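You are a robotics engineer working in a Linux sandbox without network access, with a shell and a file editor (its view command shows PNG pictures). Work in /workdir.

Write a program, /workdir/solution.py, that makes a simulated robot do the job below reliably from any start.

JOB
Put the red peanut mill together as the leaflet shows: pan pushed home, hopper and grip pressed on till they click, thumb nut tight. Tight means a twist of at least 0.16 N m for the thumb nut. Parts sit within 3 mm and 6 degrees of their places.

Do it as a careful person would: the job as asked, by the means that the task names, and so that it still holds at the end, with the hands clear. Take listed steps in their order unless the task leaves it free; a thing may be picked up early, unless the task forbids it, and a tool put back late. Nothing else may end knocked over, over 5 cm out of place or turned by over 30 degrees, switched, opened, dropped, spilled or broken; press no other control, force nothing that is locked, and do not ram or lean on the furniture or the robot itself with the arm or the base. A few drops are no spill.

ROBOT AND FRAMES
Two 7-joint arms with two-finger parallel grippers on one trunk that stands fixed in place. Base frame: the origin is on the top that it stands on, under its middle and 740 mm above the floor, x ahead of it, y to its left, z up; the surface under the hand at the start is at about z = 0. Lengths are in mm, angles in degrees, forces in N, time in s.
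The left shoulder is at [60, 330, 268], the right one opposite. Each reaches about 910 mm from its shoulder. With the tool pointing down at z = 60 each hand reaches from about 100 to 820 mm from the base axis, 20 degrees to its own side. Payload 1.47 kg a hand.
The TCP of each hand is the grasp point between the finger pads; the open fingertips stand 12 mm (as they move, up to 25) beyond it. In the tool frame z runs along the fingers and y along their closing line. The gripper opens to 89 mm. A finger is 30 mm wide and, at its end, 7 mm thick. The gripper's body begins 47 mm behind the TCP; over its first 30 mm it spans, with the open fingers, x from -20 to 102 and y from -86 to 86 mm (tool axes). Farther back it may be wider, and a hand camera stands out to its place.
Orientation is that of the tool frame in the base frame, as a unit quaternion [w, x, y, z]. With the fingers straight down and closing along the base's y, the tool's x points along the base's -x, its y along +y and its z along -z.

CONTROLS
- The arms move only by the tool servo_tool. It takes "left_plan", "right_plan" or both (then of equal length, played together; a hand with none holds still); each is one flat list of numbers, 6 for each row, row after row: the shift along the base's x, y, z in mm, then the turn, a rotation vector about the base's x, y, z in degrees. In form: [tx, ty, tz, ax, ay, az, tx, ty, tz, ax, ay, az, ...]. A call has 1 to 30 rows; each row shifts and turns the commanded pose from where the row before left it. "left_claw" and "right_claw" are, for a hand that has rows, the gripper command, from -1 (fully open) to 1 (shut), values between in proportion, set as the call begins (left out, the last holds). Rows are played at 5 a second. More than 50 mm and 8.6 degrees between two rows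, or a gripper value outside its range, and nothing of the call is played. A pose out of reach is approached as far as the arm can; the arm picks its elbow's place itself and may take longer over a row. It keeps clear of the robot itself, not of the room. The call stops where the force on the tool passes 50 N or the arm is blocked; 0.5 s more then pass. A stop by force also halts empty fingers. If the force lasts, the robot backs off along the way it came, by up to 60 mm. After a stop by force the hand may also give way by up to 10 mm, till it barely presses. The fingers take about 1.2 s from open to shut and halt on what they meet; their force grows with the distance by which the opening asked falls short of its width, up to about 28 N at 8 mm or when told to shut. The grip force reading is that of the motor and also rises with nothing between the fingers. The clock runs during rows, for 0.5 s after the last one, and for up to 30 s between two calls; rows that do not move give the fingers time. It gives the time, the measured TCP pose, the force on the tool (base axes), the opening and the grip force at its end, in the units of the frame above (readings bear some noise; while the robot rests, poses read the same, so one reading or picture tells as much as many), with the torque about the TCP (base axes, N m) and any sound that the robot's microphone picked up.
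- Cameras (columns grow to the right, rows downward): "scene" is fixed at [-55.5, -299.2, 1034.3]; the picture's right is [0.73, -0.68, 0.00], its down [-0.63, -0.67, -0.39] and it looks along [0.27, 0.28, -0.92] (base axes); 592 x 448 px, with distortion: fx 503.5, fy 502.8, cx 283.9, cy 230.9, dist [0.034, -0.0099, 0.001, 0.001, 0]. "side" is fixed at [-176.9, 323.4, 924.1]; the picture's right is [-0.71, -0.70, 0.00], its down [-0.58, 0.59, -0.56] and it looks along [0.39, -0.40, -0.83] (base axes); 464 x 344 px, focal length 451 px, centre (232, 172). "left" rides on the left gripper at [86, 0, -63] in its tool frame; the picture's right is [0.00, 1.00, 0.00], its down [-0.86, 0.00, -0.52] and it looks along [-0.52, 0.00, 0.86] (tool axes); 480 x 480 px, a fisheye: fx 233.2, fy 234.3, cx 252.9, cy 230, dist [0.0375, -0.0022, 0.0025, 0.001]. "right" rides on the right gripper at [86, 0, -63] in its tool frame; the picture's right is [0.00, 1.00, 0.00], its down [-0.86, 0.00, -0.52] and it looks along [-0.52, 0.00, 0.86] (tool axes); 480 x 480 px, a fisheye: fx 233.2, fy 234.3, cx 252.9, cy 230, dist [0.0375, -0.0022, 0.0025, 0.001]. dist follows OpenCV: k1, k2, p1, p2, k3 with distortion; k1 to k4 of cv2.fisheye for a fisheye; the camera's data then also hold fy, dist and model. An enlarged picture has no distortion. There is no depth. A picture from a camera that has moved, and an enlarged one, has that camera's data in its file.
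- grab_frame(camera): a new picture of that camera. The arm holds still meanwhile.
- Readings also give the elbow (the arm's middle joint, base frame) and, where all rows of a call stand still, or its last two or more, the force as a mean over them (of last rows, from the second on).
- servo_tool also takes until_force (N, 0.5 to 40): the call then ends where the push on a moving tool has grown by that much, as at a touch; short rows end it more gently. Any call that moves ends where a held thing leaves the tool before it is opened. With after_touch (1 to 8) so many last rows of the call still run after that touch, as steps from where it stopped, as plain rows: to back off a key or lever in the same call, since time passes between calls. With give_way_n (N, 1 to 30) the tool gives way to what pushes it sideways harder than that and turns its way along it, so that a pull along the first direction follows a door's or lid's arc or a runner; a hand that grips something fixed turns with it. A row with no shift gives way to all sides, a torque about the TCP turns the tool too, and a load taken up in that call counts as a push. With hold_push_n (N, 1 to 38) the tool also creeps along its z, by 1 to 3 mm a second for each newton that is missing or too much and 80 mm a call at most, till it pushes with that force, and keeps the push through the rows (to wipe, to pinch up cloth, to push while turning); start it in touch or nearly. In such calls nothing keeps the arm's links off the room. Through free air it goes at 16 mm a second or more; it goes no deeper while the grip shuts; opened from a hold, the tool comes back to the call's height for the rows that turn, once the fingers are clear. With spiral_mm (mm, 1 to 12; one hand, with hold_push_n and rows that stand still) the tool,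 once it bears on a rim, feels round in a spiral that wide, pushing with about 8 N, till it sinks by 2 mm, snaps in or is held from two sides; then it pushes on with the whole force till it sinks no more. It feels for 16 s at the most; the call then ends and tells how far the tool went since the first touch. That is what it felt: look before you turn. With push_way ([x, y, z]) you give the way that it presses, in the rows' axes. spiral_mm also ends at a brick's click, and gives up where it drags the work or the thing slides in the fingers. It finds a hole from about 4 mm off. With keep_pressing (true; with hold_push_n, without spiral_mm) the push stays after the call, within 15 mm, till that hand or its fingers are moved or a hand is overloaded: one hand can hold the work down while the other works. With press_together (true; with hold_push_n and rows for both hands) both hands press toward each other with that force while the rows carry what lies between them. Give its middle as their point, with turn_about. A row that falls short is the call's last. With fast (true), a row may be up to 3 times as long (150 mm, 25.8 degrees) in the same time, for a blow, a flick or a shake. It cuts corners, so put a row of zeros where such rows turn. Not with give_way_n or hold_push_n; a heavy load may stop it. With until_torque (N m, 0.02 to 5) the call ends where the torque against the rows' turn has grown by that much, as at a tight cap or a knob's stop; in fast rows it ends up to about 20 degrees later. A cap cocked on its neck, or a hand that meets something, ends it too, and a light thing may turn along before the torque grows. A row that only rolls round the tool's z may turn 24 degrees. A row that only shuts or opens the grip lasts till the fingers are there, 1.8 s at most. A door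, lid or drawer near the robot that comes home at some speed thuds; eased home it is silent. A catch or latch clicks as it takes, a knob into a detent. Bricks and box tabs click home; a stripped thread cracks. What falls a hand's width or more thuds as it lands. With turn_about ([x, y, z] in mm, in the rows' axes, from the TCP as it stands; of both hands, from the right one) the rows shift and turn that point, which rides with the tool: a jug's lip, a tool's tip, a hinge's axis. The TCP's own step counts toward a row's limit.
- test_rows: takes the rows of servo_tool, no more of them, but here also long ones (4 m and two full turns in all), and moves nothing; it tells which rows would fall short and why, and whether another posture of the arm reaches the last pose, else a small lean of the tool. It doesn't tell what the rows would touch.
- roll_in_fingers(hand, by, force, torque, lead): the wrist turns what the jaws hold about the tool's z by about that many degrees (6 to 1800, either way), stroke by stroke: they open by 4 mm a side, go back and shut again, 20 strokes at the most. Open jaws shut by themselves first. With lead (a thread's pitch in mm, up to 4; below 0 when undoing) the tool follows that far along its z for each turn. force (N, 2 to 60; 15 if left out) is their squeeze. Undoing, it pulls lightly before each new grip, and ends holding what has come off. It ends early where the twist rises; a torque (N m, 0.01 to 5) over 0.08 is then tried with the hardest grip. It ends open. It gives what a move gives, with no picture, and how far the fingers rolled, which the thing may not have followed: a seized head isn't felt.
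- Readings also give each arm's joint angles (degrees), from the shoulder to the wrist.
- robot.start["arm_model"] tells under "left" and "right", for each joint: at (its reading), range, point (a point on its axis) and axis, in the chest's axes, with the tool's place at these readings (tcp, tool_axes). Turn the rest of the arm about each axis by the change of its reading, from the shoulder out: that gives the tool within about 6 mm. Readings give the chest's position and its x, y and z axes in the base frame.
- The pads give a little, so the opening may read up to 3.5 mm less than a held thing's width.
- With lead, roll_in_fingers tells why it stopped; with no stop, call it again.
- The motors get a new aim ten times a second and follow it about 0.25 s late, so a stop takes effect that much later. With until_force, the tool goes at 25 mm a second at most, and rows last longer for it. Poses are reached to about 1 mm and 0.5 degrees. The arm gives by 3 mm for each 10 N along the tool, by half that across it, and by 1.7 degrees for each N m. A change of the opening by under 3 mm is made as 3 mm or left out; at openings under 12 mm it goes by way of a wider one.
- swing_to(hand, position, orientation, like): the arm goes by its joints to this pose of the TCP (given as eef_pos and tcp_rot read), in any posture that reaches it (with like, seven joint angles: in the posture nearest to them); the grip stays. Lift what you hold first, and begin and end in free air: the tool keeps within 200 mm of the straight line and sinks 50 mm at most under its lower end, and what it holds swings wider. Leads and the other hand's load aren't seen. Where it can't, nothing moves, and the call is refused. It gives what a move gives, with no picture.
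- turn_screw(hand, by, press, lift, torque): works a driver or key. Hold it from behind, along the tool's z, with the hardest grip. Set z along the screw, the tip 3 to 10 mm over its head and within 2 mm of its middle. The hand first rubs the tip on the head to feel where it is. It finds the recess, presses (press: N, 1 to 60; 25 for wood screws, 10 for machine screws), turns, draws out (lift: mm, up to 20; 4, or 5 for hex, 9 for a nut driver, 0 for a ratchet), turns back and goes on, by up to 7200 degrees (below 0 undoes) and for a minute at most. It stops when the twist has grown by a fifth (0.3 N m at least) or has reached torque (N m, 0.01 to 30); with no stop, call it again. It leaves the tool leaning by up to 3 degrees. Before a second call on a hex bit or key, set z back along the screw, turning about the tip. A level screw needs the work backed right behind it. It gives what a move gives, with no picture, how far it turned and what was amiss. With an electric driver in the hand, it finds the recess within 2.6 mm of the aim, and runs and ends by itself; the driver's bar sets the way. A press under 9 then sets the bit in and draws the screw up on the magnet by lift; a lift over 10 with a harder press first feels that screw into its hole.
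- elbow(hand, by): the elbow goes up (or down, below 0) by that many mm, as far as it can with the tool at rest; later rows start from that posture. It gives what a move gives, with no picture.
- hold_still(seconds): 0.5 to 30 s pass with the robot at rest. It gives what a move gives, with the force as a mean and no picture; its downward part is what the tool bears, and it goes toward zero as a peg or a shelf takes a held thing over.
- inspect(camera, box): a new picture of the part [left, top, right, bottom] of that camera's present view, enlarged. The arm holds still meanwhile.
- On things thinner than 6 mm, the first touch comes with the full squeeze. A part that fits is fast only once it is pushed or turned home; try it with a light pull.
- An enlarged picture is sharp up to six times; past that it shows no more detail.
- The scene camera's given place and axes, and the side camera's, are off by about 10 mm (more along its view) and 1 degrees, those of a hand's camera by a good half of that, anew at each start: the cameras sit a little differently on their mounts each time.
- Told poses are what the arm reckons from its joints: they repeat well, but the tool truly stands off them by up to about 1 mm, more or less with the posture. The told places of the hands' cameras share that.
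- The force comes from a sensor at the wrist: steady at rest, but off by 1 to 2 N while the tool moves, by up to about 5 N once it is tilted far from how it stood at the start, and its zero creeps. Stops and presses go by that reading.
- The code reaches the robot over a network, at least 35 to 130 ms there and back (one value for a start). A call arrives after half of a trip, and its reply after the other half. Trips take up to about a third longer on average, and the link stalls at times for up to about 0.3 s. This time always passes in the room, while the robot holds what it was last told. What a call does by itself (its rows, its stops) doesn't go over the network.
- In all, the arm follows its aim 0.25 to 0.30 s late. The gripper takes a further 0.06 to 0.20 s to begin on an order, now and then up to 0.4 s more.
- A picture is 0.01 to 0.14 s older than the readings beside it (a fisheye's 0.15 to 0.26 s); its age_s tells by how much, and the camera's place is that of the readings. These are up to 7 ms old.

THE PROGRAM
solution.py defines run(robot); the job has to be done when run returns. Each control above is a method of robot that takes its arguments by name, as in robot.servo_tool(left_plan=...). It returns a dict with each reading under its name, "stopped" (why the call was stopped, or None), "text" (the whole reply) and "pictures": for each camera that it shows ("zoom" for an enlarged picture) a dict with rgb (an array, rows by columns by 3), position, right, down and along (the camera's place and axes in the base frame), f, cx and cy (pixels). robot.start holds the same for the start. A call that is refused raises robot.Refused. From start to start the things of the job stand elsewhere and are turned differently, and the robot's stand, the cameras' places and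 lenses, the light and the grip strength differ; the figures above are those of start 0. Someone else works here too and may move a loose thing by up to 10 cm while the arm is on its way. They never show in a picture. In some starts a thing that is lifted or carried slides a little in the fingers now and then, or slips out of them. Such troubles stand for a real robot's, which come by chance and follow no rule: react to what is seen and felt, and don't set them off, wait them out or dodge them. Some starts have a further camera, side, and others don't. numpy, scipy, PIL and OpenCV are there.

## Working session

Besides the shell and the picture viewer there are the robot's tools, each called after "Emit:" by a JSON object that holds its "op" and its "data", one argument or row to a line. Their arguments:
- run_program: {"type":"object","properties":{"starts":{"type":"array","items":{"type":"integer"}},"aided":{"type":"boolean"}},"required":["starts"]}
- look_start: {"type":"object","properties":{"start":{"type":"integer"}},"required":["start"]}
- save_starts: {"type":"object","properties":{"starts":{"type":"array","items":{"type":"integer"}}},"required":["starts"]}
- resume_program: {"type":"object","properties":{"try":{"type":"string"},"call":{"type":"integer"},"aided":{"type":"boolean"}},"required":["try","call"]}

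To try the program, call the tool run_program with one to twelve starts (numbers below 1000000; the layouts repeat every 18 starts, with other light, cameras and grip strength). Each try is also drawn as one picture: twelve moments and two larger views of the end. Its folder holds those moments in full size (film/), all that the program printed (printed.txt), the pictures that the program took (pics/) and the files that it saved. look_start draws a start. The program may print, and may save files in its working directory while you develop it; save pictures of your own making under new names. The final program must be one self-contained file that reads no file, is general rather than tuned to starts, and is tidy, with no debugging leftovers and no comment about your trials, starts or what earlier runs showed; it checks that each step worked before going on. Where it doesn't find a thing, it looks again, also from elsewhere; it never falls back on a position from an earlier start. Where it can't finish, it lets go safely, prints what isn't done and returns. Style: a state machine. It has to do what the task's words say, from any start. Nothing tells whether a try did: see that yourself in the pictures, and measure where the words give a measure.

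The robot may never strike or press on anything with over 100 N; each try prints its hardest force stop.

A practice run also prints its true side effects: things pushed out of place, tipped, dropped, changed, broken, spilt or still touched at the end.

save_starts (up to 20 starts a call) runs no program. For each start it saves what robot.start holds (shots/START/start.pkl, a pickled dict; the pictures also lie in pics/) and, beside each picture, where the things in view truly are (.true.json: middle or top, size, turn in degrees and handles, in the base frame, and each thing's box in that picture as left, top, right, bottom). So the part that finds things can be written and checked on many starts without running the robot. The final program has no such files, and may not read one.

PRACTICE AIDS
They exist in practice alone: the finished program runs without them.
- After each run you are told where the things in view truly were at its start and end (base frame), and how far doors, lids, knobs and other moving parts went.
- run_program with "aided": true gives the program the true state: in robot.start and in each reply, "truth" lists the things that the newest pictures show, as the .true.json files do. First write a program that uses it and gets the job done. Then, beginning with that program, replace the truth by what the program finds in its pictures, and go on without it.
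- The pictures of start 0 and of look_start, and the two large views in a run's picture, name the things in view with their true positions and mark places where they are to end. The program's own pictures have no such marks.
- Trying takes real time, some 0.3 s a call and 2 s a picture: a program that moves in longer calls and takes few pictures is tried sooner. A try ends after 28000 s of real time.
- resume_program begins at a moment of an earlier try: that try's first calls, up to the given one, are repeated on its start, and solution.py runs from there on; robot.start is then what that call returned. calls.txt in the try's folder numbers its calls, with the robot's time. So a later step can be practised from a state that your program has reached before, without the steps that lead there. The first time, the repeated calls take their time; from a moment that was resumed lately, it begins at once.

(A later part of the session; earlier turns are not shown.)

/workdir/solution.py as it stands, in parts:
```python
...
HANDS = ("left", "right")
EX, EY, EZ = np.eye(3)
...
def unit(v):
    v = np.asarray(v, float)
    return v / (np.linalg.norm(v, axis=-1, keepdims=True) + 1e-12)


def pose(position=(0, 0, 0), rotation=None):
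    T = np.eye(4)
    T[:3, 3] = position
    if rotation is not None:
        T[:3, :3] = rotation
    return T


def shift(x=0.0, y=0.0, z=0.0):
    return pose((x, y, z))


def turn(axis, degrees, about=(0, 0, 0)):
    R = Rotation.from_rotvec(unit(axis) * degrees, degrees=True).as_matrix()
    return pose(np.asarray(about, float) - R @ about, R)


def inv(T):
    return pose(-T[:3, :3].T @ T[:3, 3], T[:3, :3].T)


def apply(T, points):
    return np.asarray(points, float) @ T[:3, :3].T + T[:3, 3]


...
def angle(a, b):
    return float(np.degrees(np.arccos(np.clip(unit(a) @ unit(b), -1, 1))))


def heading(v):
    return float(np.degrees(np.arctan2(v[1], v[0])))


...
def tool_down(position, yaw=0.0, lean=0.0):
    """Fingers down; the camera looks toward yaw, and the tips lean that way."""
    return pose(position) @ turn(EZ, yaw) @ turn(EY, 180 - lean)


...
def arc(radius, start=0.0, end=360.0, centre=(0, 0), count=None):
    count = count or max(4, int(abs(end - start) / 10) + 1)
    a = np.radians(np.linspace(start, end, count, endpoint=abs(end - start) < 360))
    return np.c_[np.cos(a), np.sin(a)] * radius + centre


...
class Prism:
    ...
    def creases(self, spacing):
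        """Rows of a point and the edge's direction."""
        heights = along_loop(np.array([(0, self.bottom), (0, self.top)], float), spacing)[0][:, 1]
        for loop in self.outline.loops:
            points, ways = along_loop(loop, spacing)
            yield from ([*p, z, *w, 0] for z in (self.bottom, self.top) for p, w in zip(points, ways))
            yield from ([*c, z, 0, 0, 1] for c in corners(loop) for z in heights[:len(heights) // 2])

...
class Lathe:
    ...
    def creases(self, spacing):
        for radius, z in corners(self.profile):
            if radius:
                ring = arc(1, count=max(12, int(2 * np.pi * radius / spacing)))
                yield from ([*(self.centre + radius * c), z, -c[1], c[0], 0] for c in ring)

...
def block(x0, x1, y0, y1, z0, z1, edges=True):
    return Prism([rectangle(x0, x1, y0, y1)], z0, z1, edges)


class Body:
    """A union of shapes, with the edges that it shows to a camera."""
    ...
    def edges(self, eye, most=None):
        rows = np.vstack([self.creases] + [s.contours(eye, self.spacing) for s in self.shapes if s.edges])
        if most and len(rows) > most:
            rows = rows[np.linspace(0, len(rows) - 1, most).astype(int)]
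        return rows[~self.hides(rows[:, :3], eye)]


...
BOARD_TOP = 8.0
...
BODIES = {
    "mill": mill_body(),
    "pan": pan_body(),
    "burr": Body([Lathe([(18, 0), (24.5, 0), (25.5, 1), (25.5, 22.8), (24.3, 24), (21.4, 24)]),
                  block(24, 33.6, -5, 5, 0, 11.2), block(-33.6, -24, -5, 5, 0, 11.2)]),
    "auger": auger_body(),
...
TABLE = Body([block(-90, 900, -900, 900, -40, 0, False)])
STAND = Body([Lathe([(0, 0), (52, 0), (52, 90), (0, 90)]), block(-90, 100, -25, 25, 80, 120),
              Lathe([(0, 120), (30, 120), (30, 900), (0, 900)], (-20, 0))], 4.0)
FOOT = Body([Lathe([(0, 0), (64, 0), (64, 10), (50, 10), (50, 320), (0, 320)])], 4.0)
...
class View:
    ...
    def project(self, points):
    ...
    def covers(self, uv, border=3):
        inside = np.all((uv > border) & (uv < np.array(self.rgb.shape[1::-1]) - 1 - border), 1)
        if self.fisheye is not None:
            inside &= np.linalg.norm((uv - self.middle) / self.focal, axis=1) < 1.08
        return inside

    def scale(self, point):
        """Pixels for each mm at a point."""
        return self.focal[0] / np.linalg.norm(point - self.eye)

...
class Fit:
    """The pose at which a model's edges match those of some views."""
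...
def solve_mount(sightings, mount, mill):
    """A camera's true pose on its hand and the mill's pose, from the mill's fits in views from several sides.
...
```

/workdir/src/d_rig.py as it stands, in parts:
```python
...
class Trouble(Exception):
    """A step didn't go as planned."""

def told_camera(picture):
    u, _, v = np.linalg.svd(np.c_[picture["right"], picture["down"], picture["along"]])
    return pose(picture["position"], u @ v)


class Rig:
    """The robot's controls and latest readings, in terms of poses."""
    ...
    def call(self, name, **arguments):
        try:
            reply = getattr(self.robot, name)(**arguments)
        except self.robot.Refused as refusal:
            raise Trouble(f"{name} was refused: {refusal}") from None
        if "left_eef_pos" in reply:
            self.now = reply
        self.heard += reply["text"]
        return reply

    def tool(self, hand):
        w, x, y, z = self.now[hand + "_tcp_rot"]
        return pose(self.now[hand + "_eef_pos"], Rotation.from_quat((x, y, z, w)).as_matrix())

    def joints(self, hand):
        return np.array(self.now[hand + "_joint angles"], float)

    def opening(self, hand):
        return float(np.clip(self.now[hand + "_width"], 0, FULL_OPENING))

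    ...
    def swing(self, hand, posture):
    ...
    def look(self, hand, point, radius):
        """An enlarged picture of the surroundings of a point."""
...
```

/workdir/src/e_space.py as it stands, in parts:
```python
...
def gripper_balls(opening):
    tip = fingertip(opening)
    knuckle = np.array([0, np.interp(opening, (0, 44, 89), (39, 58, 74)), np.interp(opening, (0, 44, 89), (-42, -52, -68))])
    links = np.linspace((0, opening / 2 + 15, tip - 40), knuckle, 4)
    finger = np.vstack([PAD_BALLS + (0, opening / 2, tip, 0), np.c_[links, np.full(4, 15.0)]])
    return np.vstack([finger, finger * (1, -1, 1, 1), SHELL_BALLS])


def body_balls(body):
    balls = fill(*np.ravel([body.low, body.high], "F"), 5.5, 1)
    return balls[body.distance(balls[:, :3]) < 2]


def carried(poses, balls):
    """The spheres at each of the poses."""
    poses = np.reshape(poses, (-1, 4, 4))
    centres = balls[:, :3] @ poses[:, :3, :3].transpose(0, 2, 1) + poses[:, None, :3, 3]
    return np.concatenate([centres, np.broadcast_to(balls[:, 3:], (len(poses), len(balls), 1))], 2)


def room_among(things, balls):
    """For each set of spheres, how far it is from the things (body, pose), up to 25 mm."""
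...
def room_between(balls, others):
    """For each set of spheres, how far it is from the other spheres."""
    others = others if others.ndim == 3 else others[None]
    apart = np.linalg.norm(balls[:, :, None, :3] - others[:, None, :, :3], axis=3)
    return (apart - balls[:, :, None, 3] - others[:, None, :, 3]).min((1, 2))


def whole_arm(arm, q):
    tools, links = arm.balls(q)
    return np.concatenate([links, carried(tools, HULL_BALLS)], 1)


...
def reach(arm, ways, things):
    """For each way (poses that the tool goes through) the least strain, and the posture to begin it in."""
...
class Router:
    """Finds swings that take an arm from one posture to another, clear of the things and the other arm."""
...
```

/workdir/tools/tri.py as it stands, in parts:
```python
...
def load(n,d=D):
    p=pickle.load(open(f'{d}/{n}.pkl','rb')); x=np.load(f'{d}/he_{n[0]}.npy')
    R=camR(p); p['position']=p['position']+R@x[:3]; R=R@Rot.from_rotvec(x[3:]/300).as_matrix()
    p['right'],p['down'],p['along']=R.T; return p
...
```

View /workdir/view/a.png

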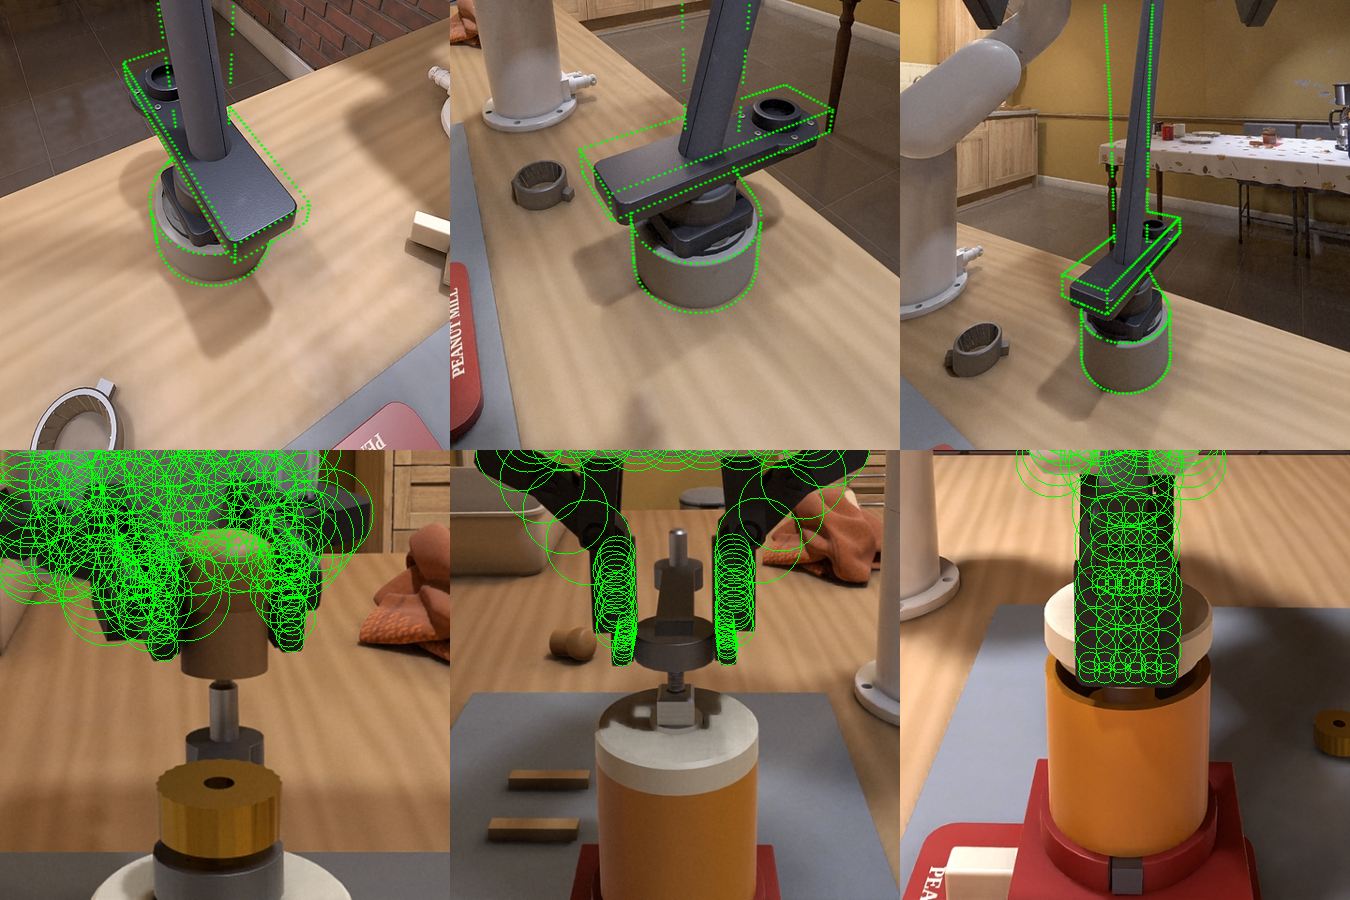

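```bash
cd /workdir; cat > src/f_find.py <<'EOF'


# ---------------------------------------------------------------- finding things

BENCH = np.array([(-80.0, -640.0), (720.0, 640.0)])


class Chart:
    """The edges of some views, sorted by direction and laid onto level planes over the table."""

    CELL, LEVEL, WAYS = 2.0, 4.0, 8

    def __init__(self, views, bounds=BENCH):
        self.low = bounds[0]
        self.size = tuple(((bounds[1] - bounds[0]) / self.CELL).astype(int))
        self.sheets = [sheet for sheet in map(self.flatten, views) if sheet]
        self.layers = {}

    def flatten(self, view):
        """A view's edges as if they lay on the table, on a grid of 1 mm."""
        def grid(low, high, cell):
            xy = np.stack(np.meshgrid(*(np.arange(a, b, cell) for a, b in zip(low, high))), 2)
            uv = view.project(np.c_[xy.reshape(-1, 2), np.zeros(xy.size // 2)])
            return xy, uv.reshape(xy.shape).astype(np.float32), view.covers(uv).reshape(xy.shape[:2])

        xy, _, seen = grid(self.low - 60, self.low + np.array(self.size) * self.CELL + 60, 10)
        if not seen.any():
            return None
        low = xy[seen].min(0) - 10
        _, uv, seen = grid(low, xy[seen].max(0) + 10, 1)
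        zoom = view.scale(np.r_[xy.mean((0, 1)), 0])
        tones = cv2.GaussianBlur(view.tones(), (0, 0), max(0.5, 0.5 * zoom))
        flat = cv2.GaussianBlur(cv2.remap(tones, uv, None, cv2.INTER_LINEAR), (0, 0), 0.7)
        gx, gy = (cv2.Sobel(flat, cv2.CV_32F, *d, scale=1 / 8) for d in ((1, 0), (0, 1)))
        xx, xy, yy = ((a * b).sum(2) for a, b in ((gx, gx), (gx, gy), (gy, gy)))
        noise = np.clip(np.median(np.sqrt(xx + yy)[seen]), 0.004, 0.012)
        ways = []
        for c, s in arc(1, 0, 180, count=self.WAYS + 1)[:-1]:
            across = c * c * xx + 2 * c * s * xy + s * s * yy
            strength = np.sqrt(np.maximum(0, across - 6 * (xx + yy - across) - 2 * noise ** 2))
            ways.append(cv2.dilate((250 * seen * strength / (strength + 4 * noise)).astype(np.uint8), np.ones((3, 3))))
        return view.eye, low, ways, seen.astype(np.uint8)

    def layer(self, level):
        if level not in self.layers:
            total, most = np.zeros((2, self.WAYS, *self.size[::-1]), np.uint16)
            count = np.zeros(self.size[::-1], np.uint16)
            for eye, low, ways, seen in self.sheets:
                grow = eye[2] / (eye[2] - level * self.LEVEL)
                warp = np.c_[np.eye(2) * grow * self.CELL, eye[:2] + (self.low - eye[:2]) * grow - low]
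                laid = [cv2.warpAffine(m, warp, self.size, flags=cv2.INTER_LINEAR | cv2.WARP_INVERSE_MAP)
                        for m in ways + [seen]]
                total, most, count = total + laid[:-1], np.maximum(most, laid[:-1]), count + laid[-1]
            self.layers[level] = ((most + total // np.maximum(count, 1)) // 2).astype(np.uint8)
        return self.layers[level]

    def match(self, rows):
        """How well edges (rows of a point and a direction) fit when shifted to each cell."""
        total = np.zeros(self.size[::-1], np.uint16)
        cells = np.rint(rows[:, :3] / (self.CELL, self.CELL, self.LEVEL)).astype(int)
        ways = np.rint(np.arctan2(rows[:, 3], -rows[:, 4]) / np.pi * self.WAYS).astype(int) % self.WAYS
        width, height = self.size
        for (x, y, level), way in zip(cells, ways):
            if abs(x) < width and abs(y) < height:
                total[max(0, -y):height - max(0, y), max(0, -x):width - max(0, x)] += \
                    self.layer(level)[way, max(0, y):height + min(0, y), max(0, x):width + min(0, x)]
        return total.astype(np.float32) / (250 * len(rows))

    def search(self, body, attitude, yaws, heights, count, allowed=None):
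        """The best matches of a body that rests in an attitude, as scores and poses."""
        rest = shift(z=-apply(attitude, body.creases[:, :3])[:, 2].min()) @ attitude
        rest = pose(-apply(rest, body.centre) * (1, 1, 0)) @ rest
        rows = body.edges(apply(inv(rest), (0, 0, 450)))
        rows = rows[np.abs(rows[:, 3:] @ rest[2, :3]) < 0.75]
        rows = rows[np.random.default_rng(0).permutation(len(rows))[:70 if len(yaws) > 6 else 200]]
        placings = [shift(z=z) @ turn(EZ, yaw) @ rest for yaw in yaws for z in heights]
        best, which = np.zeros(self.size[::-1], np.float32), np.zeros(self.size[::-1], int)
        for i, T in enumerate(placings):
            score = self.match(np.c_[apply(T, rows[:, :3]), rows[:, 3:] @ T[:3, :3].T])
            which[score > best] = i
            best = np.maximum(best, score)
        y, x = np.nonzero((best >= cv2.dilate(best, np.ones((9, 9)))) & (best > 0.3 * best.max()))
        poses = np.array([pose((*(self.low + self.CELL * np.array(cell)), 0)) @ placings[i]
                          for *cell, i in zip(x, y, which[y, x])]).reshape(-1, 4, 4)
        order = np.argsort(-best[y, x])
        if allowed and len(order):
            order = order[allowed(poses[order])]
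        return [(float(best[y[i], x[i]]), poses[i]) for i in order[:count]]


def best_views(views, point, count):
    """The sharpest of the views that have a point well in them."""
    views = [view for view in views if view.covers(view.project(point), 14 * view.scale(point))[0]]
    return sorted(views, key=lambda view: -view.scale(point))[:count]


def best_fit(body, guesses, views, spread, others=(), **options):
    fits = [Fit([(body, np.eye(4))], guess, views, spread, others, **options) for guess in guesses]
    return max(fits, key=lambda fit: fit.score)
EOF
cat > src/g_world.py <<'EOF'


# ---------------------------------------------------------------- what is known of the bench

FIXTURES = [(TABLE, np.eye(4)), (STAND, np.eye(4)), (FOOT, shift(60, 330)), (FOOT, shift(60, -330))]
WALL = Body([block(193, 400, -1200, 1200, 0, 1200, False)])
UPRIGHT = np.eye(4)
UNSEEN = [(Body([block(100, 900, -900, 900, 0, 110, False)]), UPRIGHT),
          (Body([Prism([[(440, 0), (900, 0), (900, 1200), (640, 1200), (640, 270), (586, 270)]], -900, 900, False)]),
           turn(EX, 90))]
ASIDE = [(Body([block(100, 900, 600, 1200, 0, 130, False)]), UPRIGHT),
         (Body([block(100, 900, -1200, -600, 0, 130, False)]), UPRIGHT)]


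class World:
    def __init__(self):
        self.mill = self.board = self.leaflet = None
        self.loose = {}
        self.seats = {"mill": np.eye(4)}

    def assembly(self, without=None):
        """The mill and what is on it, in the mill's frame."""
        return [(BODIES[name], seat) for name, seat in self.seats.items() if name != without]

    def mounted(self, without=None):
        return [(body, self.mill @ seat) for body, seat in self.assembly(without)]

    def furniture(self):
        things = FIXTURES + ASIDE
        if self.board is None or self.leaflet is None:
            return things + UNSEEN
        return things + [(BODIES["board"], self.board), (BODIES["fittings"], self.board),
                         (BODIES["leaflet"], self.leaflet), (WALL, self.leaflet @ turn(EX, -90))]

    def things(self, *without):
        """Everything that the arms have to keep clear of."""
        things = self.furniture() + [(BODIES[name], at) for name, at in self.loose.items() if name not in without]
        if self.mill is None:
            return things + [(UNSEEN[0][0], shift(z=65))]
        return things + [(BODIES[name], self.mill @ seat) for name, seat in self.seats.items() if name not in without]
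EOF
cat > src/h_job.py <<'EOF'


# ---------------------------------------------------------------- the job

def other(hand):
    return HANDS[hand == "left"]


def side(hand):
    return 1 if hand == "left" else -1


class Scout:
    """Moves the arms through free air and looks at things."""

    def __init__(self, rig, world):
        self.rig, self.world = rig, world
        self.load = dict.fromkeys(HANDS)

    def balls(self, hand):
        balls = gripper_balls(self.rig.opening(hand))
        if self.load[hand]:
            name, grasp = self.load[hand]
            balls = np.vstack([balls, carried(inv(grasp), body_balls(BODIES[name]))[0]])
        return balls

    def arm_balls(self, hand):
        return whole_arm(self.rig.arms[hand], self.rig.joints(hand))[0]

    def travel(self, hand, posture):
        """Swings to a posture; tells whether there was a way."""
        router = Router(self.rig.arms[hand], self.world.things(), self.balls(hand), self.arm_balls(other(hand)))
        route = router.route(self.rig.joints(hand), posture)
        try:
            for stop in route or ():
                self.rig.swing(hand, stop)
        except Refusal:
            return False
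        return route is not None

    def aim(self, hand, point, distances, slants, dislike=None, shun=None):
        """Points the camera at a point; slant is the line of sight's angle from the vertical.

        dislike gives a cost for each camera place; shun are spheres that the arm has to leave room for.
        """
        arm, mount, things = self.rig.arms[hand], self.rig.mounts[hand], self.world.things()
        sight = unit(mount[:3, :3] @ (0, -0.3, 1))
        tools = np.array([pose(point) @ tool_down((0, 0, 0), yaw, slant - angle(sight, EZ)) @
                          pose(-mount[:3, 3] - distance * sight)
                          for yaw in range(0, 360, 20) for slant in slants for distance in distances])
        tools = tools[room_among(things, carried(tools, self.balls(hand))) > 20]
        costs, postures = reach(arm, tools[:, None], things)
        others = self.arm_balls(other(hand))
        others = others if shun is None else np.vstack([others, shun])
        costs[room_between(whole_arm(arm, postures), others) < 25] = np.inf
        eyes = (tools @ mount)[:, :3, 3]
        line = point + np.linspace(0.25, 1, 16)[:, None] * (eyes - point)[:, None]
        line = np.concatenate([line, np.full((*line.shape[:2], 1), 6.0)], 2)
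        costs += 3 * (room_among(things, line) < 0) + 3 * (room_between(line, others) < -10)
        costs += np.abs(postures - self.rig.joints(hand)).max(1, initial=0) / 400 + (dislike(eyes) if dislike else 0)
        return any(self.travel(hand, postures[i]) for i in np.argsort(costs)[:5] if np.isfinite(costs[i]))

    def overview(self, hand, x, y, slants=(-8, 0, 8, 16), distance=400):
        """A view of a patch of the table with the tool's pose, if the hand can get there."""
        point = np.array([x, y, 0.0])
        if not self.aim(hand, point, [distance], slants, lambda eyes: np.linalg.norm((eyes - point)[:, :2], axis=1) / 150):
            return []
        return [(hand, self.rig.tool(hand), self.rig.look(hand, point, 0.55 * distance))]

    def retire(self, hand):
        """Takes an arm out to its own side."""
        return self.aim(hand, np.array([330, 400 * side(hand), 0.0]), [380, 440], (0, 12))

    def sweep(self):
        for hand in HANDS + HANDS[:1]:
            if abs(self.rig.tool(hand)[1, 3]) < 300:
                self.retire(hand)
        return [shot for hand in HANDS for x, y in ((400, 110), (140, 110), (150, 370), (400, 370))
                for shot in self.overview(hand, x, y * side(hand))]

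    def calibrate(self, hand):
        """Finds out how the camera truly sits on the hand, from the mill as seen from several sides."""
        sightings, tools = [], []
        for bearing, slant in ((0, 45), (-70, 40), (70, 40), (180, 8)):
            point = apply(self.world.mill, (0, -15, 60))
            wanted = turn(EZ, bearing + 90 * side(hand))[:2, 0]
            if self.aim(hand, point, [270, 320], [slant], lambda eyes: -8 * unit((eyes - point)[:, :2]) @ wanted):
                view = self.rig.look(hand, point, 115)
                fit = Fit(self.world.assembly(), self.world.mill, [view], (9, 9, 9, 0.8, 0.8, 2))
                if fit.score > 0.3:
                    sightings.append((self.rig.tool(hand), fit))
        self.retire(hand)
        if len(sightings) < 3:
            raise Trouble(f"the {hand} camera didn't see the mill from enough sides")
        self.rig.mounts[hand], self.world.mill, miss = solve_mount(sightings, self.rig.mounts[hand], self.world.mill)
        print(hand, "calibrated", [round(f.score, 2) for _, f in sightings], round(miss, 2), self.world.mill[:3, 3])


def level(T, height):
    """The pose set upright at a height."""
    return pose((*T[:2, 3], height)) @ turn(EZ, heading(T[:3, 0]))


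def find_mill(views):
    body, fits = BODIES["mill"], []
    for view in views:
        red = (view.rgb[..., 0] > 2.0 * view.rgb[..., 1] + 8) & (view.rgb[..., 2] > 0.7 * view.rgb[..., 1])
        if red.mean() > 0.02:
            for _, guess in Chart([view]).search(body, UPRIGHT, range(0, 360, 5), [BOARD_TOP], 2):
                spins = [guess @ turn(EZ, spin) for spin in (0, 90, 180, 270)]
                fit = best_fit(body, spins, [view], (5, 5, 8, 0.8, 0.8, 3))
                if view.covers(view.project(apply(fit.pose, body.centre)), 40)[0]:
                    fits.append(fit)
    fit = max(fits, key=lambda fit: fit.score, default=None)
    print("mill", [round(f.score, 2) for f in fits])
    return level(fit.pose, BOARD_TOP) if fit and fit.score > 0.25 else None


def find_furniture(views, others):
    """The poses of the board and the leaflet."""
    chart, found = Chart(views), []
    for name, attitude, yaw in (("board", UPRIGHT, -90), ("leaflet", turn(EX, 90), 0)):
        matches = chart.search(BODIES[name], attitude, yaw + np.arange(-12, 12.1, 0.5), [0], 3)
        fit = best_fit(BODIES[name], [at for _, at in matches], views, (4, 4, 0.01, 0.01, 0.01, 0.7), others, play=2)
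        print(name, [round(s, 2) for s, _ in matches], round(fit.score, 2))
        found.append(fit.pose)
    return found
EOF
python - <<'EOF'
s=open('/workdir/src/d_rig.py').read()
s=s.replace('''def told_camera''','''class Refusal(Trouble):
    """The robot wouldn't carry out a call."""


def told_camera''').replace('raise Trouble(f"{name} was refused','raise Refusal(f"{name} was refused')
open('/workdir/src/d_rig.py','w').write(s)
EOF
cat > tools/harness0.py <<'EOF'
import pickle,time
class Dev:
    def __init__(s,robot): s.r=robot; s.Refused=robot.Refused; s.start=robot.start; s.n=0
    def __getattr__(s,name):
        def f(**k):
            try: r=getattr(s.r,name)(**k)
            except s.Refused as e: print('   REFUSED',name,e,np.round(k.get('like',0))); raise
            s.n+=1
            extra=[l for l in r['text'].split('\n') if not l.startswith(('left','right','chest','time','truth'))]
            if extra and name not in('grab_frame','inspect'): print('   >',s.n,name,[e[:120] for e in extra])
            if name=='swing_to':
                d=np.abs(np.array(r[k['hand']+'_joint angles'])-k['like']).max()
                if d>3: print('   POSTURE OFF',s.n,np.round(k['like']),r[k['hand']+'_joint angles'])
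            return r
        return f
def run(robot):
    np.set_printoptions(precision=2,suppress=True); t=time.time()
    rig=Rig(Dev(robot)); world=World(); sc=Scout(rig,world)
    shots=sc.sweep(); print('sweep',len(shots),time.time()-t)
    def dump(): pickle.dump(dict(shots=[(h,T,v.rgb,v.focal,v.middle) for h,T,v in shots],mounts=rig.mounts,mill=world.mill,board=world.board,leaflet=world.leaflet),open('survey.pkl','wb'))
    dump(); views=[v for _,_,v in shots]
    world.mill=find_mill(views); print(apply(world.mill,(0,-20,0)),heading(world.mill[:3,0]),time.time()-t)
    for h in HANDS: sc.calibrate(h)
    for h,T,v in shots: v.camera=T@rig.mounts[h]
    dump(); print(apply(world.mill,(0,-20,0)),heading(world.mill[:3,0]),time.time()-t)
    world.board,world.leaflet=find_furniture(views,world.mounted()); dump()
    print('board',world.board[:3,3],heading(world.board[:3,0]),'leaflet',apply(world.leaflet,(96.5,0,0)),heading(world.leaflet[:3,0]),time.time()-t)
EOF
cat src/*.py tools/harness0.py > solution.py
```

```text
(no output)
```

Emit:
{"op": "run_program", "data": {
  "starts": [0,14]
}}

```text
start 0: the program ran to its end; ended at 78 s after 55 calls; force stops 0; side effects: none; picture: runs/017_start0/film.png
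truly, at the start (base frame, mm): peanut mill middle [244.0, -20.0, 90.0], turned -91.0 degrees; catch pan middle [140.0, 167.0, 23.0], turned -60.0 degrees; ring burr middle [91.0, -144.0, 12.0], turned -47.0 degrees; auger middle [250.0, -306.0, 54.0], turned 122.0 degrees; hopper cover middle [378.0, 222.0, 17.0], turned 101.0 degrees; crank middle [363.0, -169.0, 29.0], turned -107.0 degrees; hopper middle [229.0, 263.0, 36.0], turned -175.0 degrees; thumb nut middle [380.0, 114.0, 16.0], turned 69.0 degrees; crank grip middle [356.0, -417.0, 14.0], turned -99.0 degrees; mill leaflet middle [558.0, -130.0, 133.0], turned -89.0 degrees; mill board middle [294.0, -21.0, 12.0], turned -91.0 degrees
truly, at the end (base frame, mm): peanut mill middle [244.0, -20.0, 90.0], turned -91.0 degrees; catch pan middle [140.0, 167.0, 23.0], turned -60.0 degrees; ring burr middle [91.0, -144.0, 12.0], turned -47.0 degrees; auger middle [250.0, -306.0, 54.0], turned 122.0 degrees; hopper cover middle [378.0, 222.0, 17.0], turned 101.0 degrees; crank middle [363.0, -169.0, 29.0], turned -107.0 degrees; hopper middle [229.0, 263.0, 36.0], turned -175.0 degrees; thumb nut middle [380.0, 114.0, 16.0], turned 69.0 degrees; crank grip middle [356.0, -417.0, 14.0], turned -99.0 degrees; mill leaflet middle [558.0, -130.0, 133.0], turned -89.0 degrees
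sweep 8 20.748969554901123
mill [0.58, 0.58, 0.53, 0.54, 0.56, 0.57, 0.53, 0.53]
[245.69 -20.51   8.  ] -90.89782248773726 25.165324449539185
left calibrated [0.64, 0.59, 0.59, 0.53] 0.47 [264.02 -20.09   7.94]
right calibrated [0.68, 0.62, 0.59, 0.59] 0.4 [264.23 -20.27   7.97]
[244.24 -19.71   7.97] -91.61731798424199 58.75891876220703
board [0.69, 0.53, 0.51] 0.56
leaflet [0.35, 0.33, 0.33] 0.13
board [295.68 -20.54   0.  ] -91.4427354403576 leaflet [363.18  75.41  -0.  ] 0.6050837327280316 60.86037540435791

start 14: the program ran to its end; ended at 79 s after 57 calls; force stops 0; side effects: none; picture: runs/017_start14/film.png
truly, at the start (base frame, mm): peanut mill middle [386.0, -53.0, 90.0], turned 103.0 degrees; catch pan middle [365.0, 92.0, 26.0], turned 1.0 degrees; ring burr middle [314.0, -188.0, 20.0], turned 76.0 degrees; auger middle [174.0, -190.0, 46.0], turned -139.0 degrees; hopper cover middle [485.0, 206.0, 17.0], turned 117.0 degrees; crank middle [351.0, -281.0, 21.0], turned -32.0 degrees; hopper middle [441.0, 115.0, 36.0], turned -83.0 degrees; thumb nut middle [297.0, 80.0, 16.0], turned 34.0 degrees; crank grip middle [53.0, -205.0, 14.0], turned -83.0 degrees; mill leaflet middle [610.0, -101.0, 133.0], turned -89.0 degrees; mill board middle [352.0, -61.0, 12.0], turned -90.0 degrees
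truly, at the end (base frame, mm): peanut mill middle [386.0, -53.0, 90.0], turned 103.0 degrees; catch pan middle [365.0, 92.0, 26.0], turned 1.0 degrees; ring burr middle [314.0, -188.0, 20.0], turned 76.0 degrees; auger middle [174.0, -190.0, 46.0], turned -139.0 degrees; hopper cover middle [485.0, 206.0, 17.0], turned 117.0 degrees; crank middle [351.0, -281.0, 21.0], turned -32.0 degrees; hopper middle [441.0, 115.0, 36.0], turned -83.0 degrees; thumb nut middle [297.0, 80.0, 16.0], turned 34.0 degrees; crank grip middle [53.0, -205.0, 14.0], turned -83.0 degrees
sweep 8 20.139613389968872
mill [0.57, 0.38, 0.56, 0.56, 0.19, 0.19]
[393.42 -52.45   8.  ] 103.27957252920994 25.029163599014282
left calibrated [0.64, 0.58, 0.57, 0.62] 0.36 [366.14 -58.1    7.97]
right calibrated [0.61, 0.57, 0.6, 0.57] 0.33 [366.37 -58.17   8.04]
[385.85 -53.64   8.04] 103.08870479423535 59.44470191001892
board [0.69, 0.53, 0.51] 0.55
leaflet [0.34, 0.33, 0.33] 0.7
board [353.34 -60.83   0.  ] -89.62693262948513 leaflet [611.09 -99.71  -0.  ] 0.8127470797337567 61.375043869018555
```

```bash
cd /workdir && ls && wc -l src/*.py tools/*.py
```

```text
pics
runs
shots
solution.py
src
start0
tools
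view
   92 src/a_head.py
  161 src/b1_shapes.py
   87 src/b2_models.py
  194 src/b3_vision.py
   88 src/c_arm.py
  103 src/d_rig.py
  148 src/e_space.py
   99 src/f_find.py
   40 src/g_world.py
  127 src/h_job.py
   40 tools/ba.py
   68 tools/base.py
   26 tools/dev.py
   58 tools/exp.py
   52 tools/exp2.py
   82 tools/exp3.py
   27 tools/harness0.py
   14 tools/mont.py
   25 tools/ortho.py
   18 tools/sheet.py
   18 tools/t1.py
   10 tools/t2.py
   17 tools/t3.py
   37 tools/t4.py
   35 tools/tri.py
 1666 total
```

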